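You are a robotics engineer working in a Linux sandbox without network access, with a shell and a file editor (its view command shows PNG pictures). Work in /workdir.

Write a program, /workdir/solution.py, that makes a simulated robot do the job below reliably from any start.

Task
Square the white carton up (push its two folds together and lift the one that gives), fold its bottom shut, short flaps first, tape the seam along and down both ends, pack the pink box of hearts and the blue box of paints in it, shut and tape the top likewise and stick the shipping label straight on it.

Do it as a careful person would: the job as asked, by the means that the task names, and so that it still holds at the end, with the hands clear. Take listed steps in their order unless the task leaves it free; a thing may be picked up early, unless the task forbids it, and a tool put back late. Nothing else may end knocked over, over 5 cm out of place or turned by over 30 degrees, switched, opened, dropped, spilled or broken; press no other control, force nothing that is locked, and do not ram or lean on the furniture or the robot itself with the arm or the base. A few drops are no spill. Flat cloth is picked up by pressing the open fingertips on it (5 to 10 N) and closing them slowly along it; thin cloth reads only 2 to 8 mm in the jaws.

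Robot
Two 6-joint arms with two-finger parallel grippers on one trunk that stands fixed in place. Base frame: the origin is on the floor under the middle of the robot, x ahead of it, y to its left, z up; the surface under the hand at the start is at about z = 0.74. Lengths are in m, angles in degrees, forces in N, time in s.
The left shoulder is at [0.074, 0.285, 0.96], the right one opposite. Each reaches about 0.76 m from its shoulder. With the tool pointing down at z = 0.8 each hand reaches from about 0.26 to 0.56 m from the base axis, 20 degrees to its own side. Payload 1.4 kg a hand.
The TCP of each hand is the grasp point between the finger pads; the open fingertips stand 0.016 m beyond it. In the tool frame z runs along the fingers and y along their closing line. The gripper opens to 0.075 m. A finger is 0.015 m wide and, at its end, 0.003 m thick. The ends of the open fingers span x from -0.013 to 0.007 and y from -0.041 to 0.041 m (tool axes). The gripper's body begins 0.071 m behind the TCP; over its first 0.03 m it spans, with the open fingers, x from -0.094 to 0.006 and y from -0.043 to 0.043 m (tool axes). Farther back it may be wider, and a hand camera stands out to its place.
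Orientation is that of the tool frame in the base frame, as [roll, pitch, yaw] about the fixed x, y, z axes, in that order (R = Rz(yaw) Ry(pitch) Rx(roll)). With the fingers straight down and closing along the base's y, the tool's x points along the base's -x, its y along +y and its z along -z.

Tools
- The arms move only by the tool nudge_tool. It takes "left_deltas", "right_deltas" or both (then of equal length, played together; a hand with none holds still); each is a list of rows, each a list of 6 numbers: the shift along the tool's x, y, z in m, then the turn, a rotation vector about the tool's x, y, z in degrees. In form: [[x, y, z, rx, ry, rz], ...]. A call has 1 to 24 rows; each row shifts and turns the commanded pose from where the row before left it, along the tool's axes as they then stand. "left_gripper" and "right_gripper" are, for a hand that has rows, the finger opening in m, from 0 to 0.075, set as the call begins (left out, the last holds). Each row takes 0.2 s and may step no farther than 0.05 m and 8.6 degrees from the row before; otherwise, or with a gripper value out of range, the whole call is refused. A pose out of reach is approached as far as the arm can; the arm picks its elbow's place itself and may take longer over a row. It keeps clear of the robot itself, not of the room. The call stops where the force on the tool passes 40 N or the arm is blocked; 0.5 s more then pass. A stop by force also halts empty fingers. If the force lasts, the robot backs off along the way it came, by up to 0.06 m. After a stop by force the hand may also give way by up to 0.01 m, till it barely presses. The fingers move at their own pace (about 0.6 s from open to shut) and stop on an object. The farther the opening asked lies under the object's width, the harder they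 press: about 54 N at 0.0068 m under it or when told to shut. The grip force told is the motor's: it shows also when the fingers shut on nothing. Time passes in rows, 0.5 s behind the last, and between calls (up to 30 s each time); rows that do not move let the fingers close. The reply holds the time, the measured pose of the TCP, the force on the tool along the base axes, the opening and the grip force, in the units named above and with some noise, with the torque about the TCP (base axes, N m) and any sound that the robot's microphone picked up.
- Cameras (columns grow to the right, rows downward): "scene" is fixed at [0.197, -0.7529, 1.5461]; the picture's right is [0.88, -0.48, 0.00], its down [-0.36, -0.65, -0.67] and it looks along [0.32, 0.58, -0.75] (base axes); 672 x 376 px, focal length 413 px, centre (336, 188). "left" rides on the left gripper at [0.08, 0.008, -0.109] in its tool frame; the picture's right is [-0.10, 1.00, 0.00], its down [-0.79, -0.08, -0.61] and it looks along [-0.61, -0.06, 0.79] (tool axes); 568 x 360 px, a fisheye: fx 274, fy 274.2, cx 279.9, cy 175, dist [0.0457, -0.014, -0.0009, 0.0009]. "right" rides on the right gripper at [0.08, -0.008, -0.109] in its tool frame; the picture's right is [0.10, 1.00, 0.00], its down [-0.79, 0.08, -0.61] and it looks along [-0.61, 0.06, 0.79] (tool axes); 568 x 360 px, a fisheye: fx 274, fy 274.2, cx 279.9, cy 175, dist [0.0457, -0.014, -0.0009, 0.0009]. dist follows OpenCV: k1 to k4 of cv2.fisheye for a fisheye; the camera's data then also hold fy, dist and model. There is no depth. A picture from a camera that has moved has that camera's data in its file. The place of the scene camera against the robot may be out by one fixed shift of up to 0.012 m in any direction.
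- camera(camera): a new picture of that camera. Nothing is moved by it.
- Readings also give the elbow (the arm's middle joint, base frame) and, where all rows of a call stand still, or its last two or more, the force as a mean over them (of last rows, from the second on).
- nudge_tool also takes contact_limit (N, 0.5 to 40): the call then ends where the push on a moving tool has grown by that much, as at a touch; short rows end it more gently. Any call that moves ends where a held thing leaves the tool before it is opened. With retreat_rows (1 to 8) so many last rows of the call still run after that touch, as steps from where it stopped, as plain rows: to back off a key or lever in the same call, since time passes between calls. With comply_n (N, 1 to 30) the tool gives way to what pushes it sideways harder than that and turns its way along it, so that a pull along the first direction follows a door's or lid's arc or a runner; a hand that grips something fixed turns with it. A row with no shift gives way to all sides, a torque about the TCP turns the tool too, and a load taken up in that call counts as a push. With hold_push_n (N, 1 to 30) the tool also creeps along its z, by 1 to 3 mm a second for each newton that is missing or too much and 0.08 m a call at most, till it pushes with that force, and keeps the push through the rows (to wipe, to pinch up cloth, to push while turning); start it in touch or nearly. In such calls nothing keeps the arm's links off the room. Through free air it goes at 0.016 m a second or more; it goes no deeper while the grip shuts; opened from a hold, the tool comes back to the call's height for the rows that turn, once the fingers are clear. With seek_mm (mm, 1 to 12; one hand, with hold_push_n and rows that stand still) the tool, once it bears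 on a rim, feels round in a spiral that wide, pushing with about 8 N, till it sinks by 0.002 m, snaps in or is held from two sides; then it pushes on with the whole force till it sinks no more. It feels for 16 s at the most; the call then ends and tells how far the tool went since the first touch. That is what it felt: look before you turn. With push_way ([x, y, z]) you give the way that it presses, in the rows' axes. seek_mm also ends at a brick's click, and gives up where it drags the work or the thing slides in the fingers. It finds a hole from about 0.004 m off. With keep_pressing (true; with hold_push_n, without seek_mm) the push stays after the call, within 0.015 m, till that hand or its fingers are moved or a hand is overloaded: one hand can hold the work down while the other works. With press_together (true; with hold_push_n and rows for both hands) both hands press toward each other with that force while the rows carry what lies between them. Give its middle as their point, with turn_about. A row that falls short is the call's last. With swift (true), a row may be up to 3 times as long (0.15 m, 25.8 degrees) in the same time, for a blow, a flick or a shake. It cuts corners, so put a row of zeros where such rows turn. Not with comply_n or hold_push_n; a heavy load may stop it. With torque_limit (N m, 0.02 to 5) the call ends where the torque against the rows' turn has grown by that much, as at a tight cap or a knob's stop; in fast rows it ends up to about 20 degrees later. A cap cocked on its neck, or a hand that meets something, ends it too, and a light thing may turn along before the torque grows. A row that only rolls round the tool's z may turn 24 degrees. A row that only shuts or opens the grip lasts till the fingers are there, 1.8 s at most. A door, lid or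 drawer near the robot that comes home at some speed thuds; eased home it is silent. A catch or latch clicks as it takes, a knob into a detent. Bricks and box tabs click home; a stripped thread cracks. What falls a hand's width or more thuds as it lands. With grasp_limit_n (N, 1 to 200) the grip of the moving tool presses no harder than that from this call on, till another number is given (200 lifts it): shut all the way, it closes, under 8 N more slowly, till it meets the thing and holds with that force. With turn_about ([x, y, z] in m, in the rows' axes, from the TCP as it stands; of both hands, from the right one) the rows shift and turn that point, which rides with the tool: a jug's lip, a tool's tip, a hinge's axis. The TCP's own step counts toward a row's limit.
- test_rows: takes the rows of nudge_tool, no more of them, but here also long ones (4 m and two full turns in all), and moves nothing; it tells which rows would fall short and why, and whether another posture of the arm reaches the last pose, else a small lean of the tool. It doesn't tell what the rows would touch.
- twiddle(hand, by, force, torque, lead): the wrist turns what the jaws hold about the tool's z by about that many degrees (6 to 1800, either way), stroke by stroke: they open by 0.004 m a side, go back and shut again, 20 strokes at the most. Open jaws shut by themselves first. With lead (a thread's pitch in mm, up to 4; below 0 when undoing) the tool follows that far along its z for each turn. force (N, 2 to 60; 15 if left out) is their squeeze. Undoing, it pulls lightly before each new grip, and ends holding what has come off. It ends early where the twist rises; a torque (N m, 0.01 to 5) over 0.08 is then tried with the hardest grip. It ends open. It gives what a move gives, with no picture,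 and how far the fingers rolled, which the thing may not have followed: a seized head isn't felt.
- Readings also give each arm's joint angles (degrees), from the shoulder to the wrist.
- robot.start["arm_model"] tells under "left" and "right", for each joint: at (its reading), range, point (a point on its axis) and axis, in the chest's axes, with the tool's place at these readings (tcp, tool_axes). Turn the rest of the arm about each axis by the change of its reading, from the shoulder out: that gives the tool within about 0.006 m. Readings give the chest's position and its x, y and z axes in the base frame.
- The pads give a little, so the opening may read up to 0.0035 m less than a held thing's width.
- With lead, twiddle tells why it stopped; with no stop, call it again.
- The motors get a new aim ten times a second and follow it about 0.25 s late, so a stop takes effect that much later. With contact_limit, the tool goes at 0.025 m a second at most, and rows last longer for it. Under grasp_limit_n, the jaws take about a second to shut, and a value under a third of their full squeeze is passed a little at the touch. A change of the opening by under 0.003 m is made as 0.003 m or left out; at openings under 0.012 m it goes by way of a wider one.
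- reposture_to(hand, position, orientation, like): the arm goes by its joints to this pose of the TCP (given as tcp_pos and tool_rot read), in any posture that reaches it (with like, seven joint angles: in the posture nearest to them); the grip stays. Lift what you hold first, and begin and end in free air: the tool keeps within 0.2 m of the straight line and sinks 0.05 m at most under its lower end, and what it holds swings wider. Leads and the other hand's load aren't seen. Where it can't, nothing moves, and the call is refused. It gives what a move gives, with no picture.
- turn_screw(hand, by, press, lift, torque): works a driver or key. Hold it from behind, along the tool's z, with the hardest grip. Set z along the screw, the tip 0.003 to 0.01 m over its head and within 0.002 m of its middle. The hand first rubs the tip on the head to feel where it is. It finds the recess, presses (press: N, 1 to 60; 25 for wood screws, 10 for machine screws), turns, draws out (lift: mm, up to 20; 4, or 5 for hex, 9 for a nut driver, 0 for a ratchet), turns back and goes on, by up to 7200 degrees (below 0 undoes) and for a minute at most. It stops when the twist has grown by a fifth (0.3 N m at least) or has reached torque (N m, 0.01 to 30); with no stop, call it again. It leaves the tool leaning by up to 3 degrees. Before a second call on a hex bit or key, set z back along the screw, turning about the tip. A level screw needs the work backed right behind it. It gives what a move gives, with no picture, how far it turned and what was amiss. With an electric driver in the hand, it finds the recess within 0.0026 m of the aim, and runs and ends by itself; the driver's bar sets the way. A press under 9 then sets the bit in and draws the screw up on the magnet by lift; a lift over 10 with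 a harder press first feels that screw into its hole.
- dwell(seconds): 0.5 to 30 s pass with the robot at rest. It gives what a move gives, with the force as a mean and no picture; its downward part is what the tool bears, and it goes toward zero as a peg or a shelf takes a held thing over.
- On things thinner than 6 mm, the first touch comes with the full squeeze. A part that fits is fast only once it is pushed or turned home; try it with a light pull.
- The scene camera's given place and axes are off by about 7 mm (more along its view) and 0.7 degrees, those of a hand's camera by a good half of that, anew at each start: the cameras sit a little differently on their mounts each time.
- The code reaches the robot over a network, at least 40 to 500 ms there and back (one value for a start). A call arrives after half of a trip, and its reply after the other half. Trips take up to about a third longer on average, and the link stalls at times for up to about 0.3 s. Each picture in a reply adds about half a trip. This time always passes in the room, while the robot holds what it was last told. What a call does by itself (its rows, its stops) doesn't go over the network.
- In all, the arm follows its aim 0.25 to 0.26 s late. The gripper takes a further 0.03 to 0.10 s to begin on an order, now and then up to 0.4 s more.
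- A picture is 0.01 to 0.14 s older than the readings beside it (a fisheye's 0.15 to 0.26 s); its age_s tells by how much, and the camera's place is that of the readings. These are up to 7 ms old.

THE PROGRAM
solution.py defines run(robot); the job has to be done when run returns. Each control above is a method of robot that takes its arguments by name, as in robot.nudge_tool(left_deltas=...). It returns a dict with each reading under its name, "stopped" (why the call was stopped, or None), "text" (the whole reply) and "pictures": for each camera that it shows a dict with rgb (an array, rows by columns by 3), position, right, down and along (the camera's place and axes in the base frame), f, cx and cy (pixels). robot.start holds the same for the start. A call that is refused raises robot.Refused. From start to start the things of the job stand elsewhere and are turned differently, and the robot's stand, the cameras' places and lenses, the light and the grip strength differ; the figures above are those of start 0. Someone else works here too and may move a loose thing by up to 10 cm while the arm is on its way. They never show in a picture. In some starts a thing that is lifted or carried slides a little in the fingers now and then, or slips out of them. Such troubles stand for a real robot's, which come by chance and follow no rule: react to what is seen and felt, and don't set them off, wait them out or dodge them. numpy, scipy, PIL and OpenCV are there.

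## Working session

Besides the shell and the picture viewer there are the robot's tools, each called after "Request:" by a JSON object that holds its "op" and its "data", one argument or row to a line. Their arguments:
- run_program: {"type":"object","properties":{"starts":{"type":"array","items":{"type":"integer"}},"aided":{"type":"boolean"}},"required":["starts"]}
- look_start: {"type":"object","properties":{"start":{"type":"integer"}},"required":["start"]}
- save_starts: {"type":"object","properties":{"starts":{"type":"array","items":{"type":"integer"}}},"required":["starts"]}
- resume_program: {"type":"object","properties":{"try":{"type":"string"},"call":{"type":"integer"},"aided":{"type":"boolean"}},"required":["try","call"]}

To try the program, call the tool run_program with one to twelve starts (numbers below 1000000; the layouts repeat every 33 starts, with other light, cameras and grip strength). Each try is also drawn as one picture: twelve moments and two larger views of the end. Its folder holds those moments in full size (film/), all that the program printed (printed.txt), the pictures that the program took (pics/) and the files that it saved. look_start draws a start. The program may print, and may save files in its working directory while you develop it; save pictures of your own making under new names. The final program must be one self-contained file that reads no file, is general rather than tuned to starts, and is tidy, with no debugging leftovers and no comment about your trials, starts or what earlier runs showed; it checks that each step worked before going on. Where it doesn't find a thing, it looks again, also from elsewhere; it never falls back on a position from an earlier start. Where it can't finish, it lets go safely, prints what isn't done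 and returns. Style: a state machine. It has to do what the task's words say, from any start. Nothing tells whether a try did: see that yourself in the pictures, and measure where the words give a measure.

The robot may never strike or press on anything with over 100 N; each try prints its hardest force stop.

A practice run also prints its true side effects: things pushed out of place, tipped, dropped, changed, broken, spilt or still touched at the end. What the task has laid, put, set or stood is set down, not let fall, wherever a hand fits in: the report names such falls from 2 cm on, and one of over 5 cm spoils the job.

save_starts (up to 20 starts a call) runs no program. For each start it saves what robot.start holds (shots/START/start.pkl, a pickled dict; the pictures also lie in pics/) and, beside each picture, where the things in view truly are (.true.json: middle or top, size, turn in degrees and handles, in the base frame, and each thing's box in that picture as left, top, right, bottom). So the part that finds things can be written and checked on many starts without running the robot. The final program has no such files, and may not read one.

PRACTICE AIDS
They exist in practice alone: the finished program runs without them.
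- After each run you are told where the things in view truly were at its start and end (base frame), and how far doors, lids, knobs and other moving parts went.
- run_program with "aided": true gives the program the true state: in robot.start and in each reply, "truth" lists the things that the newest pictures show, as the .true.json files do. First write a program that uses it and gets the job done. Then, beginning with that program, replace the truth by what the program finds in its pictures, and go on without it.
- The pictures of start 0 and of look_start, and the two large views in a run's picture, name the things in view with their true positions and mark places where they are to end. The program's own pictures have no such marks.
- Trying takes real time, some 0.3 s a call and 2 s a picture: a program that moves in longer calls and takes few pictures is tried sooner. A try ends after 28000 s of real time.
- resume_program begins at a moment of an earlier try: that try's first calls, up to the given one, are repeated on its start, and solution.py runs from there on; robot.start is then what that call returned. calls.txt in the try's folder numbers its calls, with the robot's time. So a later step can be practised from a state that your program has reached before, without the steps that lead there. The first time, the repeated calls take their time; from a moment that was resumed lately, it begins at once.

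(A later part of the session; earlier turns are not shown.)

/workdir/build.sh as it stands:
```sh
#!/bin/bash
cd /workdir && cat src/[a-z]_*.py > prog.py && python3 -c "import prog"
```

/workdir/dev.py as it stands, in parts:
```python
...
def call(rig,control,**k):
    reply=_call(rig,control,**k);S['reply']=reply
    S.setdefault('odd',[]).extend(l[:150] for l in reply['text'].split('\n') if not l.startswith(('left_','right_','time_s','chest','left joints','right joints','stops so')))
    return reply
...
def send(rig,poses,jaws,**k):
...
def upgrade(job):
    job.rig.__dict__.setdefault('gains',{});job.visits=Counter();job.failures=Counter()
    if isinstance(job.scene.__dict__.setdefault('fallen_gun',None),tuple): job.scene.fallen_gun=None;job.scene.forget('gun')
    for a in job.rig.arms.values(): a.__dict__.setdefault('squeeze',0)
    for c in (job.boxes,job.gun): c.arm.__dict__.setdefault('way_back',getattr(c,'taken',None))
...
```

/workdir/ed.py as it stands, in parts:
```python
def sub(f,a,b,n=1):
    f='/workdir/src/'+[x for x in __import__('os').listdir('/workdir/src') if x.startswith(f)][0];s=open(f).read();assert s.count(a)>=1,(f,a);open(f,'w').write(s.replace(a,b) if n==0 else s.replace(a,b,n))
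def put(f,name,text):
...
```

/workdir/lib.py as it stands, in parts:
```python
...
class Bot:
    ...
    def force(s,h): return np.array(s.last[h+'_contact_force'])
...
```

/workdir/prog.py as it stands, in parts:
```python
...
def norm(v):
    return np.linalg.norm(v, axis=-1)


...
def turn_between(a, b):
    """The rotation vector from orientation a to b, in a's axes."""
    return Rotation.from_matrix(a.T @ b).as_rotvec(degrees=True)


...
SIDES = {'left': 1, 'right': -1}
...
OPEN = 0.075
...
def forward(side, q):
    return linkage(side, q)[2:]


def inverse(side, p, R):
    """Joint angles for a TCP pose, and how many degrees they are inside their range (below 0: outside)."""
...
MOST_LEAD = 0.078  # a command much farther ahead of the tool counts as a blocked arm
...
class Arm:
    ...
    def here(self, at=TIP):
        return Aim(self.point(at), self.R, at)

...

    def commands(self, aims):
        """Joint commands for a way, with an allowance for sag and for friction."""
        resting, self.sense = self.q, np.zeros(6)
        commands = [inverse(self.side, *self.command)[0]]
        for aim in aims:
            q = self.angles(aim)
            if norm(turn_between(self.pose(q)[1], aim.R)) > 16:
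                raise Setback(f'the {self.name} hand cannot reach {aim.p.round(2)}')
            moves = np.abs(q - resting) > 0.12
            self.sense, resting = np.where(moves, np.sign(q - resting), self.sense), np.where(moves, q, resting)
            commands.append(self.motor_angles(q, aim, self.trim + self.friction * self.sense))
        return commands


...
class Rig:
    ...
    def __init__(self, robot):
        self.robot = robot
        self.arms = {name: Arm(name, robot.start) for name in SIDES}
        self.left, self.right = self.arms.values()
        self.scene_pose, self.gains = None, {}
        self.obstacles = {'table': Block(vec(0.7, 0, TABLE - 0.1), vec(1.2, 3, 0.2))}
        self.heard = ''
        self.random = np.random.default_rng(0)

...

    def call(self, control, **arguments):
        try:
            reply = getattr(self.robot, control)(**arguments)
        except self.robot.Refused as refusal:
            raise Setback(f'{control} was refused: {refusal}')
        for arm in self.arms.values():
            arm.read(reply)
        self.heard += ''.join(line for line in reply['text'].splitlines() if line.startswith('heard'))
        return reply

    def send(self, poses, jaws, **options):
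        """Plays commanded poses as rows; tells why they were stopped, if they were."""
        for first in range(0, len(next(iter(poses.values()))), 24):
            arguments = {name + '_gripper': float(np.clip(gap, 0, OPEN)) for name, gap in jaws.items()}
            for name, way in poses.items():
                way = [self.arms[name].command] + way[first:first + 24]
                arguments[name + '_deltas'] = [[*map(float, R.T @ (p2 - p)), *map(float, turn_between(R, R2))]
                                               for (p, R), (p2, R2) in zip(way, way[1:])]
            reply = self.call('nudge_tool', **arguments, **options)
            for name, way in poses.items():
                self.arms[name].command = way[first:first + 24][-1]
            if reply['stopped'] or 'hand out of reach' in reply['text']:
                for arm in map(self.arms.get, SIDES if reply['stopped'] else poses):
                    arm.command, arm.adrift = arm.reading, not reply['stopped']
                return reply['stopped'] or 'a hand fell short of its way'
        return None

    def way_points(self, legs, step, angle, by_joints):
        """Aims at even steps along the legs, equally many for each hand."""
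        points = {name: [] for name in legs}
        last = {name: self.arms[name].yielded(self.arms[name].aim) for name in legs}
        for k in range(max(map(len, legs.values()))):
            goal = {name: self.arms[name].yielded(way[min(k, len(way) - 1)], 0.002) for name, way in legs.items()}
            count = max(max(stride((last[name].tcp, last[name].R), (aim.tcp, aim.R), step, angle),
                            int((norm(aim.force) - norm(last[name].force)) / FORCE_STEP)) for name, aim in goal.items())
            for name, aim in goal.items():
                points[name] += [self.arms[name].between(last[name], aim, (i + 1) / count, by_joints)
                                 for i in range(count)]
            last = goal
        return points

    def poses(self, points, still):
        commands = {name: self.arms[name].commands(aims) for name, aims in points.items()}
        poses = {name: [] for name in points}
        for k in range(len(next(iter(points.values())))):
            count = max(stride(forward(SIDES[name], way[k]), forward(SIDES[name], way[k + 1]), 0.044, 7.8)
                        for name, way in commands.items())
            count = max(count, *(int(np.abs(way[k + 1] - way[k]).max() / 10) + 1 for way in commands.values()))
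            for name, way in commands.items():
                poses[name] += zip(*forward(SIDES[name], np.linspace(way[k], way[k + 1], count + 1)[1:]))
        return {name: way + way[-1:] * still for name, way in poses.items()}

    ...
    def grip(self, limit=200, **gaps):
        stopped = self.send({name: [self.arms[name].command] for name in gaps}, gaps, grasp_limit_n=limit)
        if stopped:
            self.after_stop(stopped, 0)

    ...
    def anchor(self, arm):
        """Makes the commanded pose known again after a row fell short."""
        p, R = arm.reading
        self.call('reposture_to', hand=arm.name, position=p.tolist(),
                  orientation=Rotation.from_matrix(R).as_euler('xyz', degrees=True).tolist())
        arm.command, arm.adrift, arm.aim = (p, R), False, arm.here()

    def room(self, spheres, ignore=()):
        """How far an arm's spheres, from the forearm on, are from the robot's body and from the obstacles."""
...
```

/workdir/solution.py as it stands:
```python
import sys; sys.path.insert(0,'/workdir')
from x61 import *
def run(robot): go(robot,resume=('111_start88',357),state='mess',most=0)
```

Request:
{"op": "resume_program", "data": {
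  "try": "111_start88",
  "call": 357,
  "aided": true
}}

```text
start 88: the program ran to its end; ended at 734 s after 27 calls; force stops 0; side effects: ro carton front bottom is still touched; ro gun is still touched; ro gun does not stay where it was left; picture: runs/114_start88/film.png
truly, at the start (base frame, m): white carton middle [0.319, -0.073, 0.742], turned -73.0 degrees; pink box of hearts middle [0.316, 0.127, 0.76], turned 25.0 degrees; white carton inside top [0.276, -0.086, 0.813], turned -73.0 degrees; blue box of paints middle [0.473, 0.169, 0.757], turned -120.0 degrees; shipping label middle [0.603, 0.083, 0.815], turned -78.0 degrees; white carton back wall middle [0.36, -0.207, 0.751], turned to 178.0 degrees (shut 90.0, open 0.0); white carton back bottom flap middle [0.278, -0.232, 0.751], turned to 0.0 degrees (shut 90.0, open 0.0); white carton front bottom flap middle [0.236, -0.098, 0.742], turned to 0.0 degrees (shut 90.0, open 0.0); white carton left wall middle [0.31, -0.044, 0.748], turned to 2.0 degrees (shut 90.0, open 0.0); white carton left bottom flap middle [0.231, -0.069, 0.748], turned to 0.0 degrees (shut 90.0, open 0.0); white carton right wall middle [0.369, -0.236, 0.744], turned to 2.0 degrees (shut 90.0, open 0.0); white carton right bottom flap middle [0.29, -0.26, 0.744], turned to -0.0 degrees (shut 90.0, open 0.0); white carton back top flap middle [0.443, -0.181, 0.751], turned to 0.0 degrees (shut 90.0, open 0.0); white carton front top flap middle [0.401, -0.048, 0.742], turned to 0.0 degrees (shut 90.0, open 0.0); white carton left top flap middle [0.389, -0.02, 0.748], turned to 0.0 degrees (shut 90.0, open 0.0); label feeder middle [0.635, 0.089, 0.777], turned -78.0 degrees
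truly, at the end (base frame, m): white carton middle [0.377, -0.06, 0.861], turned -88.0 degrees; pink box of hearts middle [0.237, 0.188, 0.76], turned 1.0 degrees; white carton inside top [0.449, -0.058, 0.906], turned -88.0 degrees; blue box of paints middle [0.277, 0.349, 0.757], turned -143.0 degrees; shipping label middle [0.603, 0.083, 0.815], turned -78.0 degrees; white carton back bottom flap middle [0.493, -0.06, 0.934], turned to 52.6 degrees (shut 90.0, open 0.0); white carton left bottom flap middle [0.446, 0.007, 0.909], turned to 88.9 degrees (shut 90.0, open 0.0); white carton front bottom flap middle [0.411, -0.059, 0.923], turned to 72.6 degrees (shut 90.0, open 0.0); red tape gun middle [0.452, -0.312, 1.019], turned 89.0 degrees; white carton back wall middle [0.521, -0.059, 0.861], turned to 91.6 degrees (shut 90.0, open 0.0); white carton left wall middle [0.446, 0.042, 0.861], turned to 88.4 degrees (shut 90.0, open 0.0); white carton right wall middle [0.453, -0.161, 0.861], turned to 88.4 degrees (shut 90.0, open 0.0); white carton back top flap middle [0.52, -0.059, 0.775], turned to 0.8 degrees (shut 90.0, open 0.0); white carton left top flap middle [0.446, 0.042, 0.779], turned to 0.0 degrees (shut 90.0, open 0.0); white carton front top flap middle [0.378, -0.06, 0.775], turned to 0.9 degrees (shut 90.0, open 0.0); white carton right top flap middle [0.452, -0.161, 0.779], turned to 0.1 degrees (shut 90.0, open 0.0)
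truly, parts that move: white carton back wall turns from 90 (shut) to 0 (open) degrees: 178 at the start, 91.6 to 178 on the way, 91.6 at the end; white carton back bottom flap turns from 90 (shut) to 0 (open) degrees: 0 at the start, 0 to 90.3 on the way, 52.6 at the end; white carton front bottom flap turns from 90 (shut) to 0 (open) degrees: 0 at the start, 0 to 90.3 on the way, 72.6 at the end; white carton left wall turns from 90 (shut) to 0 (open) degrees: 2 at the start, 2 to 88.4 on the way, 88.4 at the end; white carton left bottom flap turns from 90 (shut) to 0 (open) degrees: 0 at the start, 0 to 90 on the way, 88.9 at the end; white carton right wall turns from 90 (shut) to 0 (open) degrees: 2 at the start, 2 to 88.4 on the way, 88.4 at the end; white carton right bottom flap turns from 90 (shut) to 0 (open) degrees: -0 at the start, -0 to 90 on the way, 88.1 at the end; white carton back top flap turns from 90 (shut) to 0 (open) degrees: 0 at the start, 0 to 0.8 on the way, 0.8 at the end
Not done: bottom taped, boxes packed, top taped, label stuck on, gun put back
```

```bash
cd /workdir && grep "^X" runs/114_start88/log.txt | cut -c1-220
```

```text
X  24 in row 24 (right hand): the arm was blocke lag [-14.   4.  60.] 13 F [0.0, -0.5, -3.0] e [ -9.   2. -14.] q [ -8.  -8. 151. -65.  83.  19.]
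X sag 4 in row 4 (right hand): the arm was blocked lag [-10.  -2.  51.] 11 F [0.1, 0.7, -2.7] e [-6.  1. -4.] q [ -8. -10. 151. -66.  84.  19.]
X   dwell e [-12.   2. -12.] [0.5, 0.2, -2.0]
X   dwell e [-12.   2. -12.] [0.0, -0.3, -2.5]
X  4 in row 4 (right hand): the arm was blocked lag [-3.  0. 55.] 11 F [0.6, 0.4, -2.4] e [-1.  1. -2.] q [ -8.  -9. 151. -67.  84.  19.]
X 0.03 4 in row 4 (right hand): the arm was blocked lag [-8.  0. 42.] 9 F [0.0, 0.1, -2.9] e [-4.  0. -4.] q [ -4. -15. 155. -65.  88.  18.]
X 0.01 4 in row 4 (right hand): the arm was blocked lag [-9. -0. 50.] 10 F [0.6, 0.4, -2.4] e [ -9.   1. -13.] q [ -4. -21. 159. -62.  88.  18.]
X 0 4 in row 4 (right hand): the arm was blocked lag [-9.  1. 42.] 9 F [0.3, 0.0, -2.1] e [-1.  0. -1.] q [ -5. -24. 160. -62.  87.  19.]
X 0.02 4 in row 4 (right hand): the arm was blocked lag [-3.  0. 47.] 10 F [-1.0, 0.1, -2.7] e [1. 0. 5.] q [ -4. -19. 156. -64.  88.  18.]
X 0.04 4 in row 4 (right hand): the arm was blocked lag [-3.  0. 55.] 11 F [0.5, -1.2, -2.1] e [-3.  0. -2.] q [ -3. -13. 153. -65.  88.  18.]
X dz-0.02 5 in row 5 (right hand): the arm was blocked lag [-9. -0. 42.] 8 F [-0.6, -0.1, -2.8] e [3. 1. 2.] q [ -4. -19. 164. -72.  88.  18.]
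X dz-0.04 4 in row 4 (right hand): the arm was blocked lag [-5.  1. 39.] 9 F [0.6, 0.1, -2.8] e [-7. -0. -6.] q [ -5. -13. 166. -77.  87.  18.]
X dz-0.02 4 in row 4 (right hand): the arm was blocked lag [-0. -0. 45.] 8 F [-0.1, -0.6, -2.6] e [1. 0. 8.] q [ -5. -21. 164. -70.  87.  18.]
X dz0 4 in row 4 (right hand): the arm was blocked lag [-2. -0. 47.] 8 F [-1.0, -0.4, -2.2] e [ 2. -1.  8.] q [ -5. -26. 161. -62.  87.  18.]
X dz0.03 4 in row 4 (right hand): the arm was blocked lag [-7.  3. 50.] 9 F [-0.2, -0.3, -2.4] e [-0.  2.  6.] q [ -4. -31. 155. -51.  87.  18.]
X swift 5 in row 5 (right hand): the arm was blocked lag [-7. -2. 33.] 8 F [0.0, 0.5, -3.6] e [2. 0. 1.] q [ -4. -24. 160. -62.  87.  18.]
X swift 4 in row 4 (right hand): the arm was blocked lag [-5.  0. 47.] 9 F [0.1, 0.1, -2.4] e [-1.  1. -4.] q [-10. -23. 160. -63.  82.  19.]
X swift 5 in row 5 (right hand): the arm was blocked lag [-5.  0. 52.] 9 F [0.4, -0.4, -2.8] e [-1. -1.  3.] q [ -4. -29. 157. -54.  87.  18.]
X contact 4 in row 4 (right hand): the arm was blocked lag [-7.  1. 34.] 8 F [1.5, 0.3, -2.6] e [ 2. -1.  1.] q [ -5. -24. 160. -62.  87.  18.]
X contact 4 in row 4 (right hand): the arm was blocked lag [-4.  0. 47.] 10 F [0.2, 0.2, -2.3] e [-2.  1. -5.] q [-10. -23. 160. -62.  82.  19.]
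X contact 5 in row 5 (right hand): the arm was blocked lag [-5.  0. 58.] 10 F [-0.2, -0.2, -2.7] e [-5.  0. -2.] q [ -5. -29. 158. -54.  87.  18.]
X torque 4 in row 4 (right hand): the arm was blocked lag [-7. -0. 36.] 8 F [0.3, 0.7, -3.0] e [-0. -1. -2.] q [ -5. -24. 160. -61.  87.  18.]
X torque 4 in row 4 (right hand): the arm was blocked lag [-4.  2. 46.] 9 F [1.3, 0.7, -2.7] e [-2. -1. -4.] q [-10. -23. 160. -62.  82.  19.]
X torque 5 in row 5 (right hand): the arm was blocked lag [-5. -1. 53.] 9 F [-0.1, -0.8, -3.1] e [-0.  1.  2.] q [ -4. -29. 157. -55.  87.  18.]
X comply 4 in row 4 (right hand): the arm was blocked lag [-8. -1. 37.] 9 F [-0.8, -0.5, -1.8] e [-0. -0. -2.] q [ -5. -24. 160. -61.  87.  19.]
X comply 4 in row 4 (right hand): the arm was blocked lag [-5.  2. 49.] 10 F [0.0, 0.2, -2.6] e [-3.  0. -6.] q [-10. -23. 160. -62.  82.  19.]
X comply 5 in row 5 (right hand): the arm was blocked lag [-4.  0. 50.] 9 F [-0.8, -0.3, -2.7] e [ 1. -1.  6.] q [ -4. -29. 157. -55.  87.  18.]
```

```bash
cd /workdir && grep -H -E "R[0-3] g22 L[0-9]{2}/" runs/1[01]*/log.txt | grep -v "stopped" | cut -c6-150 | head -30; echo; grep -H -E "up_right_wall.*R[0-2] g22 H" runs/1[01]*/log.txt | grep -v "stopped" | cut -c6-150 | wc -l;  grep -H -E "blocked" runs/103_start58/log.txt runs/103_start56/log.txt runs/101_start54/log.txt runs/106_start66/log.txt -B2| cut -c6-190 | head -40; grep -n "^GRIPS" -A8 src/h_carrying.py
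```

```text
101_start54/log.txt:#472 873s up_right_wall/roll:2391 l e[0 0 2] 0d F[0 0 -11] R12 g44 L77/7 r e[-2 -5 -3] 1d F[3 2 -12] R2 g22 L47/8 H[49 -21 -9
103_start50/log.txt:#395 788s up_right_wall/roll:2468 r e[0 1 1] 1d F[2 1 -1] R3 g22 L45/9 H[45 -14 0][-47 4 15] BW=92 Bb=90 Fb=90 Lb=90 Rb=90 Ft
103_start50/log.txt:#641 1342s up_right_wall/roll:2468 r e[-10 0 -11] 3d F[3 1 -2] R3 g22 L44/9 H[45 -13 9][-48 4 9] BW=92 Lb=90 Bt=90 Ft=90 Lt=9
103_start58/log.txt:#507 997s up_right_wall/roll:2468 l e[0 5 4] 1d F[0 -1 -12] R14 g44 L74/5 r e[-1 -6 -5] 1d F[1 1 -11] R3 g22 L51/9 H[47 -18 -
103_start64/log.txt:#529 992s up_right_wall/roll:2468 r e[-1 6 -2] 1d F[-3 -1 -8] R3 g22 L55/10 H[53 -16 -8][-41 0 -2] BW=90 Lb=90 Bt=90 Ft=90 Lt
106_start66/log.txt:#301 607s lay/up_right_wall:2498 r e[-1 0 3] 0d F[2 1 -1] R3 g22 L41/8 H[46 -17 -2][-48 0 -4] BW=93 Bb=90 Fb=90 Lb=90 Rb=90 |
107_start78/log.txt:#519 1136s let_go/go:1741 r e[17 -6 14] 4d F[-3 0 -7] R3 g22 L41/3 q[-27 49 75 46 85 -41] c[-26 51 78 49 86 -41] T[0 -1 2] H[
111_start92/log.txt:#484 1050s lay/up_right_wall:2564 r e[1 -1 0] 0d F[0 0 0] R3 g22 L42/7 H[45 -20 1][-49 -3 3] BW=90 Lb=90 Bt=90 Ft=90 Lt=90 Rt

95
103_start58/log.txt-#284 533s <genexpr>/roll:2468 r e[7 3 12] 2d F[-1 0 0] R7 g22 L58/5 H[44 -16 -5][-48 2 2] BW=90 Bb=90 Fb=90 Lb=90 Rb=90 |363 -69 861 y-86 t90
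103_start58/log.txt-#285 535s up_right_wall/roll:2468 r e[-1 7 0] 2d F[0 1 -1] R6 g22 L45/5 H[46 -16 -5][-48 2 2] BW=90 Bb=90 Fb=90 Lb=90 Rb=90 |363 -69 861 y-86 t90
103_start58/log.txt:#286 538s up_right_wall/roll:2468 r e[3 -3 0] 1d F[-1 1 -3] R0 g22 L78/9 H[52 -19 -8][-40 -2 2] BW=90 Bb=90 Fb=90 Lb=90 Rb=90 |363 -69 861 y-86 t90 >> ['heard: rip',
103_start58/log.txt:#287 542s up_right_wall/roll:2468 l e[1 -2 8] 0d F[0 0 2] R5 g44 L80/7 r e[1 -4 1] 1d F[8 4 -10] R1 g22 L67/9 H[53 -18 -8][-40 -2 2] BW=90 Bb=90 Fb=90 Lb=90 Rb=90 |3
103_start58/log.txt:!! SETBACK Setback stopped in row 12 (right hand): the arm was blocked; the commanded pose is now the measured one [('tape', 2809), ('lay', 2527), ('up_right_wall', 

103_start58/log.txt-#340 649s <genexpr>/roll:2468 r e[5 5 13] 2d F[1 1 -1] R6 g22 L58/5 H[44 -15 -9][-48 2 6] BW=90 Bb=90 Fb=90 Lb=90 Rb=90 |356 -70 861 y-85 t90
103_start58/log.txt-#341 651s up_right_wall/roll:2468 r e[0 7 -1] 1d F[-1 0 0] R5 g22 L46/5 H[45 -16 -9][-47 2 6] BW=90 Bb=90 Fb=90 Lb=90 Rb=90 |356 -70 861 y-85 t90
103_start58/log.txt:#342 654s up_right_wall/roll:2468 r e[3 -2 0] 1d F[-1 1 -3] R1 g22 L77/9 H[52 -18 -13][-40 -1 5] BW=90 Bb=90 Fb=90 Lb=90 Rb=90 Bt=2 |356 -70 861 y-85 t90 >> ['heard:
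103_start58/log.txt:#343 658s up_right_wall/roll:2468 l e[1 -2 8] 1d F[0 0 1] R4 g44 L80/8 r e[0 -3 0] 1d F[6 4 -9] R2 g22 L68/10 H[52 -19 -13][-40 -1 6] BW=90 Bb=90 Fb=90 Lb=90 Rb=90 B
103_start58/log.txt:!! SETBACK Setback stopped in row 12 (right hand): the arm was blocked; the commanded pose is now the measured one [('tape', 2809), ('lay', 2527), ('up_right_wall', 

103_start58/log.txt-#436 847s <genexpr>/roll:2468 r e[6 1 11] 2d F[1 1 -1] R7 g22 L59/5 H[50 -16 -10][-42 2 7] BW=90 Bb=90 Fb=90 Lb=90 Rb=90 |359 -70 861 y-85 t90
103_start58/log.txt-#437 848s up_right_wall/roll:2468 r e[-2 8 0] 2d F[2 1 -2] R5 g22 L48/6 H[51 -15 -11][-41 3 6] BW=90 Bb=90 Fb=90 Lb=90 Rb=90 |359 -70 861 y-85 t90
103_start58/log.txt:#438 851s up_right_wall/roll:2468 r e[5 -1 5] 2d F[0 1 -4] R1 g22 L82/10 H[58 -18 -14][-34 -1 6] BW=90 Bb=90 Fb=90 Lb=90 Rb=90 Ft=-2 |360 -70 861 y-85 t90 >> ['heard
103_start58/log.txt:#439 855s up_right_wall/roll:2468 l e[1 4 8] 1d F[0 1 1] R5 g44 L74/6 r e[4 -1 6] 1d F[5 3 -7] R1 g22 L64/10 H[57 -19 -15][-34 -1 6] BW=90 Bb=90 Fb=90 Lb=90 Rb=90 Ft
103_start58/log.txt:!! SETBACK Setback stopped in row 11 (right hand): the arm was blocked; the commanded pose is now the measured one [('tape', 2809), ('lay', 2527), ('up_right_wall', 

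103_start58/log.txt-#504 989s <genexpr>/roll:2468 r e[7 2 13] 3d F[3 2 -2] R6 g22 L55/5 H[41 -15 -13][-51 4 4] BW=90 Bb=90 Fb=90 Lb=90 Rb=90 Bt=2 Ft=-2 |360 -72 861 y-85 t90
103_start58/log.txt-#505 991s up_right_wall/roll:2468 r e[-2 6 -3] 1d F[2 1 -2] R5 g22 L48/6 H[41 -15 -14][-50 2 3] BW=90 Bb=90 Fb=90 Lb=90 Rb=90 Bt=2 Ft=-2 |360 -72 861 y-85 t90
103_start58/log.txt:#506 994s up_right_wall/roll:2468 r e[2 -5 -2] 1d F[0 1 -4] R1 g22 L75/9 H[48 -18 -16][-43 -1 3] BW=90 Bb=90 Fb=90 Lb=90 Rb=90 Bt=3 Ft=-2 |361 -72 861 y-85 t90 >> ['

103_start56/log.txt-#279 498s <genexpr>/roll:2468 r e[4 1 9] 2d F[1 1 -2] R7 g22 L57/4 H[42 -13 -9][-50 5 9] BW=91 Bb=90 Fb=90 Lb=90 Rb=90 |365 -63 861 y-89 t90
103_start56/log.txt-#280 499s up_right_wall/roll:2468 r e[-3 5 -7] 1d F[-2 0 0] R6 g22 L50/5 H[43 -13 -9][-50 5 8] BW=91 Bb=90 Fb=90 Lb=90 Rb=90 |365 -63 861 y-89 t90
103_start56/log.txt:#281 502s up_right_wall/roll:2468 r e[1 -2 -2] 1d F[-1 1 -4] R1 g22 L74/10 H[49 -16 -12][-42 2 8] BW=91 Bb=90 Fb=90 Lb=90 Rb=90 |366 -63 861 y-89 t90 >> ['heard: rip

101_start54/log.txt-#239 399s <genexpr>/roll:2391 r e[5 2 10] 2d F[1 1 -1] R7 g22 L56/5 H[41 -17 -12][-52 1 2] BW=90 Bb=90 Fb=90 Lb=90 Rb=90 |366 -69 861 y-86 t90
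101_start54/log.txt-#240 401s up_right_wall/roll:2391 r e[-3 5 -5] 1d F[0 0 -1] R6 g22 L46/5 H[41 -19 -13][-51 -1 3] BW=90 Bb=90 Fb=90 Lb=90 Rb=90 |366 -69 861 y-86 t90
101_start54/log.txt:#241 403s up_right_wall/roll:2391 r e[1 -3 -2] 1d F[-2 0 -2] R1 g22 L76/9 H[47 -21 -15][-45 -4 2] BW=90 Bb=90 Fb=90 Lb=90 Rb=90 |367 -69 861 y-86 t90 >> ['heard: rip

101_start54/log.txt-#469 866s <genexpr>/roll:2391 r e[5 3 9] 2d F[4 2 -3] R7 g22 L57/5 H[43 -19 -7][-51 0 -6] BW=90 Lb=90 Bt=90 Ft=90 Lt=90 Rt=90 |517 -69 792 y-84 t90
101_start54/log.txt-#470 867s up_right_wall/roll:2391 r e[-3 4 -5] 1d F[3 2 -3] R2 g22 H[43 -19 -7][-50 -1 -5] BW=90 Lb=90 Bt=90 Ft=90 Lt=90 Rt=90 |517 -69 792 y-84 t90
101_start54/log.txt:#471 870s up_right_wall/roll:2391 r e[3 -3 -2] 1d F[-2 0 -2] R1 g22 L73/9 H[50 -22 -10][-44 -4 -6] BW=90 Lb=90 Bt=90 Ft=90 Lt=90 Rt=90 |517 -69 792 y-84 t90 >> ['hea

106_start66/log.txt-#577 1266s down_left_wall/roll:2492 r e[7 0 -2] 5d F[1 -3 3] R4 g22 H[54 -23 4][-38 -4 -10] G47/42/22/13 BW=93 Lb=90 Bt=90 Ft=90 Lt=90 |471 -102 792 y-93 t90 >> ['he
106_start66/log.txt-#578 1267s down_left_wall/roll:2492 r e[7 1 -10] 2d F[1 -2 5] R4 g22 H[56 -23 4][-36 -4 -11] G48/42/19/13 BW=93 Lb=90 Bt=90 Ft=90 Lt=90 |471 -103 792 y-93 t90 >> ['h
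106_start66/log.txt:#579 1269s down_left_wall/roll:2492 r e[6 7 -8] 3d F[1 -1 -3] R3 g22 H[59 -26 4][-33 -6 -9] BW=93 Lb=90 Bt=90 Ft=90 Lt=90 |471 -103 792 y-93 t90 >> ['the right forea
28:GRIPS = {name: box_grip(name, size) for name, (size, _) in BOXES.items()}
29:GRIPS['gun'] = Grip(0.06, vec(0.022, 0.035), 200, GUN_HEIGHT, Load('gun', 4.5, vec(0.075, 0.02, 0), np.vstack([
30-    beads((-0.09, 0, 0), (0.03, 0, 0), 0.017, 5), beads((0.15, -0.015, 0), GUN_ROLLER, 0.028, 2),
31-    [(*GUN_ROLL + 0.03 * heading(angle), 0.03) for angle in range(0, 360, 45)]])))
32-
33-
34-def raised(aim, distance):
35-    """The aim moved as nearly upward as it can be without the jaws brushing what lies between them."""
36-    return aim.by(distance * unit(Z - aim.R[2, 1] * aim.R[:, 1]))
37-
```

```bash
cd /workdir && cat ed.py && cat > e4.py <<'E'
from ed import *
put('b','send','''    def send(self, poses, jaws, **options):
        """Plays commanded poses as rows; tells why they were stopped, if they were."""
        while any(poses.values()):
            arguments = {name + '_gripper': float(np.clip(gap, 0, OPEN)) for name, gap in jaws.items()}
            if self.lapsed:
                poses, arguments['swift'] = self.regained(poses), True
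            for name, way in poses.items():
                way = [self.arms[name].command] + way[:24]
                arguments[name + '_deltas'] = [[*map(float, R.T @ (p2 - p)), *map(float, turn_between(R, R2))]
                                               for (p, R), (p2, R2) in zip(way, way[1:])]
            reply = self.call('nudge_tool', **arguments, **options)
            for name, way in poses.items():
                self.arms[name].command = way[:24][-1]
            if any(self.only_sags(self.arms[name], len(way[:24]), reply) for name, way in poses.items()):
                for arm in self.arms.values():
                    self.lapsed[arm.name], arm.command = arm.command, arm.reading
            elif reply['stopped'] or 'hand out of reach' in reply['text']:
                for arm in map(self.arms.get, SIDES if reply['stopped'] else poses):
                    arm.command, arm.adrift = arm.reading, not reply['stopped']
                return reply['stopped'] or 'a hand fell short of its way'
            poses = {name: way[24:] for name, way in poses.items()}
        return None

    @staticmethod
    def only_sags(arm, rows, reply):
        """A loaded hand that has played all its rows counts as blocked if its lag shows no force."""
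        return (arm.load and f'row {rows} ({arm.name} hand): the arm was blocked' in (reply['stopped'] or '')
                and norm(arm.command[0] - arm.reading[0]) < MOST_LEAD + 0.01)

    def regained(self, poses):
        """The poses, after some that give both hands their lapsed commands back: at once, where a load would sink."""
        count, regained = len(next(iter(poses.values()))), {}
        for name, arm in self.arms.items():
            wanted = self.lapsed.pop(name, arm.command)
            now, then = (inverse(arm.side, *pose)[0] for pose in (arm.command, wanted))
            way = np.linspace(then if arm.load else now, then, 6)[1:]
            regained[name] = list(zip(*forward(arm.side, way))) + poses.get(name, [wanted] * count)
        return regained
''')
sub('b',"        self.heard = ''\n        self.random","        self.heard, self.lapsed = '', {}\n        self.random")
sub('b',"        commands = [inverse(self.side, *self.command)[0]]\n","        commands = [inverse(self.side, *command)[0]]\n")
sub('b',"    def commands(self, aims):\n        \"\"\"Joint commands for a way, with an allowance for sag and for friction.\"\"\"","    def commands(self, command, aims):\n        \"\"\"Joint commands for a way that follows a command, with an allowance for sag and for friction.\"\"\"")
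sub('b',"commands = {name: self.arms[name].commands(aims) for name, aims in points.items()}","commands = {name: self.arms[name].commands(self.meant(name), aims) for name, aims in points.items()}")
sub('b',"    def call(self, control","    def meant(self, name):\n        return self.lapsed.get(name, self.arms[name].command)\n\n    def call(self, control")
sub('b',"{name: [self.arms[name].command] for name in gaps}","{name: [self.meant(name)] for name in gaps}")
E
grep -n "\.command\b" src/*.py dev.py | grep -v "^src/b_"
```

```text
def sub(f,a,b,n=1):
    f='/workdir/src/'+[x for x in __import__('os').listdir('/workdir/src') if x.startswith(f)][0];s=open(f).read();assert s.count(a)>=1,(f,a);open(f,'w').write(s.replace(a,b) if n==0 else s.replace(a,b,n))
def put(f,name,text):
    "replaces the function or method of that name"
    import re
    f='/workdir/src/'+[x for x in __import__('os').listdir('/workdir/src') if x.startswith(f)][0];L=open(f).read().split('\n')
    i=[k for k,l in enumerate(L) if re.match(r'\s*(def|class) '+name+r'[(:]',l)];assert len(i)==1,(name,i);i=i[0];ind=len(L[i])-len(L[i].lstrip());j=i+1
    while j<len(L) and (not L[j].strip() or len(L[j])-len(L[j].lstrip())>ind): j+=1
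    while not L[j-1].strip(): j-=1
    new=text.strip('\n').split('\n') if text else []
    if not new:
        while j<len(L) and not L[j].strip(): j+=1
    open(f,'w').write('\n'.join(L[:i]+new+L[j:]))
dev.py:22:    rd=inverse(a.side,*a.reading)[0];tau=STIFFNESS*(inverse(a.side,*a.command)[0]-rd-a.friction*a.sense)-a.work_torque(a.q,None)
dev.py:53:            _send(rig,{h:w[:n] for h,w in poses.items()},jaws,**k);_send(rig,{'right':[a.command]*2},{'right':0.04});_send(rig,{'right':[a.command]*3},{'right':0});log('   DROPPED at',a.p)
dev.py:69:    A=list(rig.arms.values());cm=[arm_spheres(a.side,inverse(a.side,*(poses[a.name][-1] if a.name in poses else a.command))[0],hand_spheres(a.gap)) for a in A];ms=[arm_spheres(a.side,inverse(a.side,*a.reading)[0],hand_spheres(a.gap)) for a in A]
```

```bash
cd /workdir && cat > e4.py <<'E'
from ed import *
put('b','send','''    def send(self, poses, jaws, **options):
        """Plays commanded poses as rows; tells why they were stopped, if they were."""
        while any(poses.values()):
            arguments = {name + '_gripper': float(np.clip(gap, 0, OPEN)) for name, gap in jaws.items()}
            if self.lapsed:
                poses, arguments['swift'] = self.regained(poses), True
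            for name, way in poses.items():
                arm = self.arms[name]
                way = [self.lapsed.pop(name, arm.command)] + way[:24]
                arguments[name + '_deltas'] = [[*map(float, R.T @ (p2 - p)), *map(float, turn_between(R, R2))]
                                               for (p, R), (p2, R2) in zip(way, way[1:])]
            reply = self.call('nudge_tool', **arguments, **options)
            for name, way in poses.items():
                self.arms[name].command = way[:24][-1]
            if any(self.arms[name].only_sags(len(way[:24]), reply['stopped']) for name, way in poses.items()):
                self.lapsed = {name: arm.reading for name, arm in self.arms.items()}
            elif reply['stopped'] or 'hand out of reach' in reply['text']:
                for arm in map(self.arms.get, SIDES if reply['stopped'] else poses):
                    arm.command, arm.adrift = arm.reading, not reply['stopped']
                return reply['stopped'] or 'a hand fell short of its way'
            poses = {name: way[24:] for name, way in poses.items()}
        return None

    def regained(self, poses):
        """The poses after some that give both hands their lapsed commands back; at once, where a load would sink."""
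        count, regained = len(next(iter(poses.values()))), {}
        for name, arm in self.arms.items():
            now, meant = (inverse(arm.side, *pose)[0] for pose in (self.lapsed.get(name, arm.command), arm.command))
            way = np.linspace(meant if arm.load else now, meant, 6)[1:]
            regained[name] = list(zip(*forward(arm.side, way))) + poses.get(name, [arm.command] * count)
        return regained
''')
sub('b',"        self.heard = ''\n        self.random","        self.heard, self.lapsed = '', {}\n        self.random")
sub('b',"        arm.command, arm.adrift, arm.aim = (p, R), False, arm.here()\n","        arm.command, arm.adrift, arm.aim = (p, R), False, arm.here()\n        self.lapsed.pop(arm.name, None)\n")
sub('b',"    def commands(self, aims):",'''    def only_sags(self, rows, stop):
        """A loaded arm that has played all its rows is called blocked when its lag shows too little force."""
        return (self.load and f'row {rows} ({self.name} hand): the arm was blocked' in (stop or '')
                and norm(self.command[0] - self.reading[0]) < MOST_LEAD + 0.01)

    def commands(self, aims):''')
E
python3 e4.py && ./build.sh && sed -i "s/job.rig.__dict__.setdefault('gains',{});/job.rig.__dict__.setdefault('gains',{});job.rig.__dict__.setdefault('lapsed',{});/" dev.py && ./rs 111_start88 357 "stop='turn_over',most=0"
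```

```text
(no output)
```

Request:
{"op": "resume_program", "data": {
  "try": "111_start88",
  "call": 357,
  "aided": true
}}

```text
start 88: the program ran to its end; ended at 851 s after 66 calls; force stops 0; side effects: none; picture: runs/115_start88/film.png
truly, at the start (base frame, m): white carton middle [0.319, -0.073, 0.742], turned -73.0 degrees; pink box of hearts middle [0.316, 0.127, 0.76], turned 25.0 degrees; white carton inside top [0.276, -0.086, 0.813], turned -73.0 degrees; blue box of paints middle [0.473, 0.169, 0.757], turned -120.0 degrees; shipping label middle [0.603, 0.083, 0.815], turned -78.0 degrees; white carton back wall middle [0.36, -0.207, 0.751], turned to 178.0 degrees (shut 90.0, open 0.0); white carton back bottom flap middle [0.278, -0.232, 0.751], turned to 0.0 degrees (shut 90.0, open 0.0); white carton front bottom flap middle [0.236, -0.098, 0.742], turned to 0.0 degrees (shut 90.0, open 0.0); white carton left wall middle [0.31, -0.044, 0.748], turned to 2.0 degrees (shut 90.0, open 0.0); white carton left bottom flap middle [0.231, -0.069, 0.748], turned to 0.0 degrees (shut 90.0, open 0.0); white carton right wall middle [0.369, -0.236, 0.744], turned to 2.0 degrees (shut 90.0, open 0.0); white carton right bottom flap middle [0.29, -0.26, 0.744], turned to -0.0 degrees (shut 90.0, open 0.0); white carton back top flap middle [0.443, -0.181, 0.751], turned to 0.0 degrees (shut 90.0, open 0.0); white carton front top flap middle [0.401, -0.048, 0.742], turned to 0.0 degrees (shut 90.0, open 0.0); white carton left top flap middle [0.389, -0.02, 0.748], turned to 0.0 degrees (shut 90.0, open 0.0); label feeder middle [0.635, 0.089, 0.777], turned -78.0 degrees
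truly, at the end (base frame, m): white carton middle [0.373, -0.061, 0.861], turned -91.0 degrees; pink box of hearts middle [0.237, 0.188, 0.76], turned 1.0 degrees; white carton inside top [0.445, -0.062, 0.906], turned -91.0 degrees; blue box of paints middle [0.277, 0.349, 0.757], turned -143.0 degrees; shipping label middle [0.603, 0.083, 0.815], turned -78.0 degrees; white carton right wall middle [0.443, -0.166, 0.861], turned to 88.5 degrees (shut 90.0, open 0.0); white carton right bottom flap middle [0.445, -0.13, 0.908], turned to 89.7 degrees (shut 90.0, open 0.0); white carton left wall middle [0.447, 0.038, 0.861], turned to 88.5 degrees (shut 90.0, open 0.0); white carton left bottom flap middle [0.445, 0.002, 0.908], turned to 89.7 degrees (shut 90.0, open 0.0); white carton right top flap middle [0.443, -0.166, 0.779], turned to 0.1 degrees (shut 90.0, open 0.0); white carton front bottom flap middle [0.409, -0.062, 0.912], turned to 89.9 degrees (shut 90.0, open 0.0); white carton back bottom flap middle [0.481, -0.066, 0.912], turned to 89.6 degrees (shut 90.0, open 0.0); white carton left top flap middle [0.447, 0.038, 0.779], turned to 0.0 degrees (shut 90.0, open 0.0); red tape gun middle [0.321, -0.48, 0.769], turned 65.0 degrees; white carton back wall middle [0.517, -0.067, 0.861], turned to 91.5 degrees (shut 90.0, open 0.0); label feeder middle [0.635, 0.089, 0.777], turned -78.0 degrees
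truly, parts that move: white carton back wall turns from 90 (shut) to 0 (open) degrees: 178 at the start, 91.5 to 178 on the way, 91.5 at the end; white carton back bottom flap turns from 90 (shut) to 0 (open) degrees: 0 at the start, 0 to 90.3 on the way, 89.6 at the end; white carton front bottom flap turns from 90 (shut) to 0 (open) degrees: 0 at the start, 0 to 90.3 on the way, 89.9 at the end; white carton left wall turns from 90 (shut) to 0 (open) degrees: 2 at the start, 2 to 88.5 on the way, 88.5 at the end; white carton left bottom flap turns from 90 (shut) to 0 (open) degrees: 0 at the start, 0 to 90 on the way, 89.7 at the end; white carton right wall turns from 90 (shut) to 0 (open) degrees: 2 at the start, 2 to 88.5 on the way, 88.5 at the end; white carton right bottom flap turns from 90 (shut) to 0 (open) degrees: -0 at the start, -0 to 90 on the way, 89.7 at the end; white carton back top flap turns from 90 (shut) to 0 (open) degrees: 0 at the start, 0 to 1.6 on the way, 0.7 at the end
Tape at the bottom, on the right wall, the seam and the left wall: [0.066 0.199 0.059] m
```

```bash
cd /workdir && W=260 ./lg 357 999 | grep -v "fit " | sed 's/; the commanded pose is now the measured one//; s/BW=[0-9]* //; s/Lb=[0-9]* Rb=[0-9]* //'
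```

```text
== #357 0s tape
#359 up_right_wall:2585 r e[-3 0 -8] 2d F[-1 -1 2] R3 g22 L55/9 H[48 -10 5][-44 9 17] Bb=87 Fb=88 |377 -60 861 y-88 t90 >> ['stopped in row 24 (right hand): the arm was blocked','stopped in row 14 (
#360 roll:2579 r e[1 0 0] 0d F[-1 0 0] R3 g22 H[49 -10 5][-44 7 17] Bb=87 Fb=88 |378 -60 861 y-88 t90 >> ['stopped in row 13 (right hand): the arm was blocked']
#361 roll:2579 r e[1 -2 5] 1d F[7 3 -6] R3 g22 L49/5 H[49 -10 4][-43 7 17] Bb=88 Fb=88 |378 -60 861 y-88 t90 >> ['stopped in row 8 (right hand): the arm was blocked']
#362 roll:2579 r e[-3 0 -2] 1d F[3 1 -2] R3 g22 L53/6 H[49 -10 5][-44 7 17] Bb=87 Fb=88 |378 -60 861 y-88 t90 >> ['stopped in row 9 (right hand): the arm was blocked']
#363 roll:2579 r e[1 -7 -1] 2d F[8 8 -6] R4 g22 L67/8 H[49 -9 4][-44 8 17] Bb=87 Fb=88 |378 -60 861 y-88 t90 >> ['heard: rip','stopped in row 10 (right hand): the arm was blocked']
#364 roll:2579 r e[2 -3 3] 1d F[1 6 -2] R3 g22 L65/7 H[49 -9 4][-45 8 16] Bb=88 Fb=89 |379 -57 861 y-88 t90 >> ['heard: rip,rip','stopped in row 10 (right hand): the arm was blocked']
#365 roll:2579 r e[-3 40 21] 8d F[-4 -1 2] R2 g22 L50/4 H[49 -8 5][-44 8 16] Bb=89 Fb=90 |379 -56 861 y-88 t90 >> ['heard: snap,rip,rip,rip','stopped in row 10 (right hand): the arm was blocked']
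#366 roll:2579 r e[7 15 16] 3d F[2 1 -3] R5 g22 H[49 -10 3][-44 7 15] Bb=89 Fb=90 Bt=2 |379 -56 861 y-88 t90 >> ['heard: rip']
#367 roll:2579 r e[-1 -1 -1] 1d F[5 1 -3] R3 g22 L56/5 H[48 -9 3][-45 8 16] Bb=89 Fb=90 Bt=2 |379 -56 861 y-88 t90 >> ['stopped in row 6 (right hand): the arm was blocked']
#368 roll:2579 r e[-2 -2 -9] 2d F[1 1 0] R1 g22 L51/7 H[48 -10 4][-45 7 16] Bb=89 Fb=90 Bt=2 |379 -56 861 y-88 t90 >> ['stopped in row 10 (right hand): the arm was blocked']
#369 roll:2579 r e[4 -3 -2] 1d F[-1 0 -8] R5 g22 L57/8 H[52 -12 2][-41 7 17] Bb=90 Fb=90 Bt=2 |379 -56 861 y-88 t90
#370 roll:2579 r e[0 5 -1] 1d F[1 1 -11] R1 g22 L55/11 H[53 -13 3][-39 5 17] Bb=90 Fb=90 |379 -56 861 y-88 t90
#371 along_seam:2600 l e[-2 2 -3] 1d F[0 0 2] R3 g44 Bb=90 Fb=90 |378 -56 861 y-88 t90
#373 along_seam:2601 l e[-4 -1 3] 1d F[3 1 -3] R3 g0 Bb=90 Fb=90 |378 -56 861 y-88 t90
#374 roll:2579 r e[0 -1 -2] 1d F[2 1 -12] R4 g22 L50/8 H[52 -12 2][-41 5 16] Bb=90 Fb=90 |378 -56 861 y-88 t90 >> ['heard: rip']
#375 roll:2579 r e[0 -4 -1] 1d F[1 1 -11] R4 g22 L41/6 H[50 -11 2][-42 5 16] Bb=90 Fb=90 |378 -56 861 y-88 t90 >> ['heard: rip']
#376 roll:2579 r e[3 4 1] 1d F[1 1 -13] R4 g22 H[50 -11 2][-43 5 16] Bb=90 Fb=90 |378 -56 861 y-88 t90 >> ['heard: rip,rip']
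#377 roll:2579 r e[4 10 3] 3d F[1 0 -12] R5 g22 H[48 -11 1][-44 5 15] Bb=90 Fb=90 |378 -56 861 y-88 t90 >> ['heard: rip,rip']
#378 roll:2579 r e[4 9 6] 3d F[0 0 -7] R4 g22 H[48 -11 1][-46 5 15] Bb=90 Fb=90 |378 -56 861 y-88 t90 >> ['heard: rip']
#379 roll:2579 r e[4 6 8] 2d F[0 0 -6] R7 g22 H[46 -13 1][-47 3 15] Bb=90 Fb=90 |378 -56 861 y-88 t90
#381 down_left_wall:2607 l e[-4 2 -5] 1d F[0 0 1] R4 g0 Bb=90 Fb=90 |378 -56 861 y-88 t90
#382 down_left_wall:2608 l e[-4 3 -3] 1d F[0 0 0] R3 g0 Bb=90 Fb=90 |378 -56 861 y-88 t90
#383 down_left_wall:2609 l e[-4 2 1] 1d F[1 -1 -5] R13 g0 L41/3 G38/39/30/33 Bb=90 Fb=90 |379 -56 861 y-88 t90
#384 down_left_wall:2610 l e[1 0 2] 0d F[0 1 -12] R9 g0 L79/9 G37/38/25/29 Bb=90 Fb=90 |379 -56 861 y-88 t90
#385 roll:2579 r e[1 0 0] 1d F[-1 0 -4] R7 g22 H[46 -12 1][-48 4 14] G41/37/30/26 Bb=90 Fb=90 |379 -56 861 y-88 t90
#386 roll:2579 r e[1 1 1] 1d F[0 0 -4] R8 g22 H[46 -13 0][-46 4 14] G39/35/28/25 Bb=90 Fb=90 |379 -56 861 y-88 t90
#387 roll:2579 r e[2 3 -2] 1d F[0 0 -4] R10 g22 H[46 -13 1][-46 4 14] G38/33/26/22 Bb=90 Fb=90 |379 -56 861 y-88 t90
#388 roll:2579 r e[0 1 -4] 1d F[0 0 -4] R10 g22 H[47 -12 0][-46 4 14] G37/31/25/19 Bb=90 Fb=90 |379 -56 861 y-88 t90
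#389 roll:2579 r e[2 3 -4] 1d F[-1 0 -4] R9 g22 H[48 -12 0][-45 4 14] G35/29/23/17 Bb=90 Fb=90 |379 -56 861 y-88 t90
#390 roll:2579 r e[1 2 -14] 1d F[0 0 -4] R8 g22 H[50 -11 -2][-42 6 12] G39/27/28/16 Bb=90 Fb=90 |379 -56 861 y-88 t90
#391 roll:2579 r e[4 -1 30] 3d F[-1 -1 -3] R8 g22 H[50 -14 -3][-41 3 10] G46/40/34/29 Bb=90 Fb=90 |379 -56 861 y-88 t90
#392 roll:2579 r e[2 -3 6] 5d F[-1 -1 -3] R11 g22 H[48 -11 -4][-45 6 10] G50/40/34/28 Bb=90 Fb=90 |379 -56 861 y-88 t90
#393 roll:2579 r e[0 3 0] 2d F[-1 -4 -4] R11 g22 H[45 -13 -4][-48 6 10] Bb=90 Fb=90 |379 -56 861 y-88 t90 >> ['heard: rip']
#394 roll:2579 r e[0 -1 -3] 2d F[0 -6 -4] R15 g22 L41/7 H[44 -12 -4][-49 6 8] Bb=90 Fb=90 Ft=2 |377 -58 861 y-89 t90 >> ['heard: rip']
#395 roll:2579 r e[-1 -3 -1] 1d F[0 -6 -4] R11 g22 H[43 -14 -4][-48 4 9] Bb=90 Fb=90 Ft=2 |376 -59 861 y-89 t90
#396 roll:2579 r e[0 -4 3] 1d F[0 -6 -4] R11 g22 L43/7 H[44 -15 -4][-49 3 9] Bb=90 Fb=90 Ft=2 |376 -59 861 y-89 t90
#397 roll:2579 r e[0 -4 6] 1d F[0 -6 -4] R10 g22 L42/7 H[44 -15 -4][-48 2 10] Bb=90 Fb=90 Ft=2 |376 -60 861 y-90 t90
#398 roll:2579 r e[2 0 13] 1d F[-1 -1 -3] R5 g22 H[45 -14 -2][-48 4 10] Bb=90 Fb=90 Ft=2 |376 -60 861 y-90 t90
#399 down_left_wall:2623 l e[-4 2 -10] 2d F[0 0 3] R2 g0 Bb=90 Fb=90 Ft=2 |373 -60 861 y-91 t90
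#400 down_left_wall:2624 l e[-3 1 1] 1d F[2 0 -1] R2 g0 Bb=90 Fb=90 |373 -61 861 y-91 t90
#401 cut:2630 r e[7 0 8] 2d F[0 1 -4] R6 g22 H[50 -9 -1][-42 9 12] Bb=90 Fb=90 |373 -61 861 y-91 t90
#402 cut:2633 r e[5 -3 1] 2d F[0 1 -5] R6 g22 H[52 -10 -1][-41 7 14] Bb=90 Fb=90 |373 -61 861 y-91 t90
#403 cut:2633 r e[6 1 11] 2d F[1 1 -6] R5 g22 H[52 -9 0][-41 8 14] Bb=90 Fb=90 |373 -61 861 y-91 t90 >> ['heard: snap']
#405 put:1812 r e[10 6 2] 2d F[-2 -1 1] R6 g22 H[60 -10 -7][-32 9 6] Rb=90 |373 -61 861 y-91 t90
#406 go:1768 r e[9 7 0] 2d F[-2 -1 2] R3 g22 H[61 -10 -8][-32 8 6] Rb=90 |373 -61 861 y-91 t90
#407 go:1768 r e[6 2 2] 1d F[-3 -2 2] R5 g22 H[61 -10 -7][-32 8 6] Rb=90 |373 -61 861 y-91 t90
#408 go:1768 r e[2 3 3] 1d F[-3 -2 1] R4 g22 H[62 -10 -9][-30 8 5] Rb=90 |373 -61 861 y-91 t90
#409 go:1768 r e[3 0 1] 0d F[-3 -2 2] R4 g22 Rb=90 |373 -61 861 y-91 t90
#410 let_go:1809 r e[2 -2 1] 0d F[-2 -2 2] R3 g60 Rb=90 |373 -61 861 y-91 t90
#411 go:1768 r e[11 0 3] 2d F[-1 -1 0] R1 g60 Rb=90 |373 -61 861 y-91 t90
== #413 818s check_tape
#416 look_again:1621 l e[-2 1 -1] 2d F[1 0 1] R3 g75 Bb=90 Fb=90 |373 -61 861 y-91 t90
#419 look_again:1621 r e[5 2 9] 2d F[0 0 -3] R2 g75 Bb=90 Fb=90 |373 -61 861 y-91 t90
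#422 look_again:1621 r e[3 4 9] 1d F[-1 -3 -1] R1 g75 Bb=90 Fb=90 |373 -61 861 y-91 t90
== #423 850s turn_over
```

```bash
cd /workdir && cat t53.py; python3 t53.py 115_start88 111_start86 111_start94; ls v | head
```

```text
"unrolled tape: right wall | seam | left wall, from the check pictures"
from ov import *
import glob
def unrolled(c,V):
    end,down=HALF_LENGTH*c.u,-0.09*Z;out=[]
    for a,b,o in ((end+down,end,c.u),(end,-end,Z),(-end,down-end,-c.u)):
        n=int(norm(b-a)*3000);g=c.rim+np.linspace(a,b,n)[None]+np.linspace(-0.045,0.045,200)[:,None,None]*c.v
        best=[]
        for v in V:
            f=unit(v.position-g.mean((0,1)))@o
            if f>0.25: best.append((f*v.shows(g).mean()**3/norm(v.position-g.mean((0,1)))*(0.5 if v.camera=='scene' else 1),v))
        if o is Z:
            half=n//2;im=np.zeros((200,n,3),np.uint8)
            for sl in (slice(0,half),slice(half,n)):
                gg=g[:,sl];v=max(V,key=lambda v:unit(v.position-gg.mean((0,1)))[2]*v.shows(gg).mean()**3/norm(v.position-gg.mean((0,1)))*(0.7 if v.camera=='scene' else 1))
                im[:,sl]=v.sample(np.float32(v.rgb),v.project(gg))
        elif best: v=max(best,key=lambda e:e[0])[1];im=v.sample(np.float32(v.rgb),v.project(g)).astype(np.uint8)
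        else: im=np.zeros((200,n,3),np.uint8)
        im=im[...,::-1].copy();im[:30,0]=im[-30:,0]=(0,0,255);out.append(im)
    return np.hstack(out)
ims=[]
for run in sys.argv[1:]:
    V=views(run);L=[l for l in open(f'runs/{run}/log.txt') if l.startswith('==')]
    for a,b in zip(L,L[1:]+[None]):
        if 'check_tape' in a:
            n0=int(a.split()[1][1:]);n1=int(b.split()[1][1:]) if b else None
            c=load(run,n1)[0].scene.carton
            im=unrolled(c,[v for v in V if n0<v.n<=(n1 or 1e9)]);cv2.putText(im,f'{run} {c.stance}',(4,14),0,0.5,(0,255,255),1);ims.append(im)
tile(ims,1,'/workdir/v/a.png')
a.png
b.png
leaflet.png
m.png
m0.png
m1.png
m2.png
m3.png
mask_left.png
mask_right.png
```

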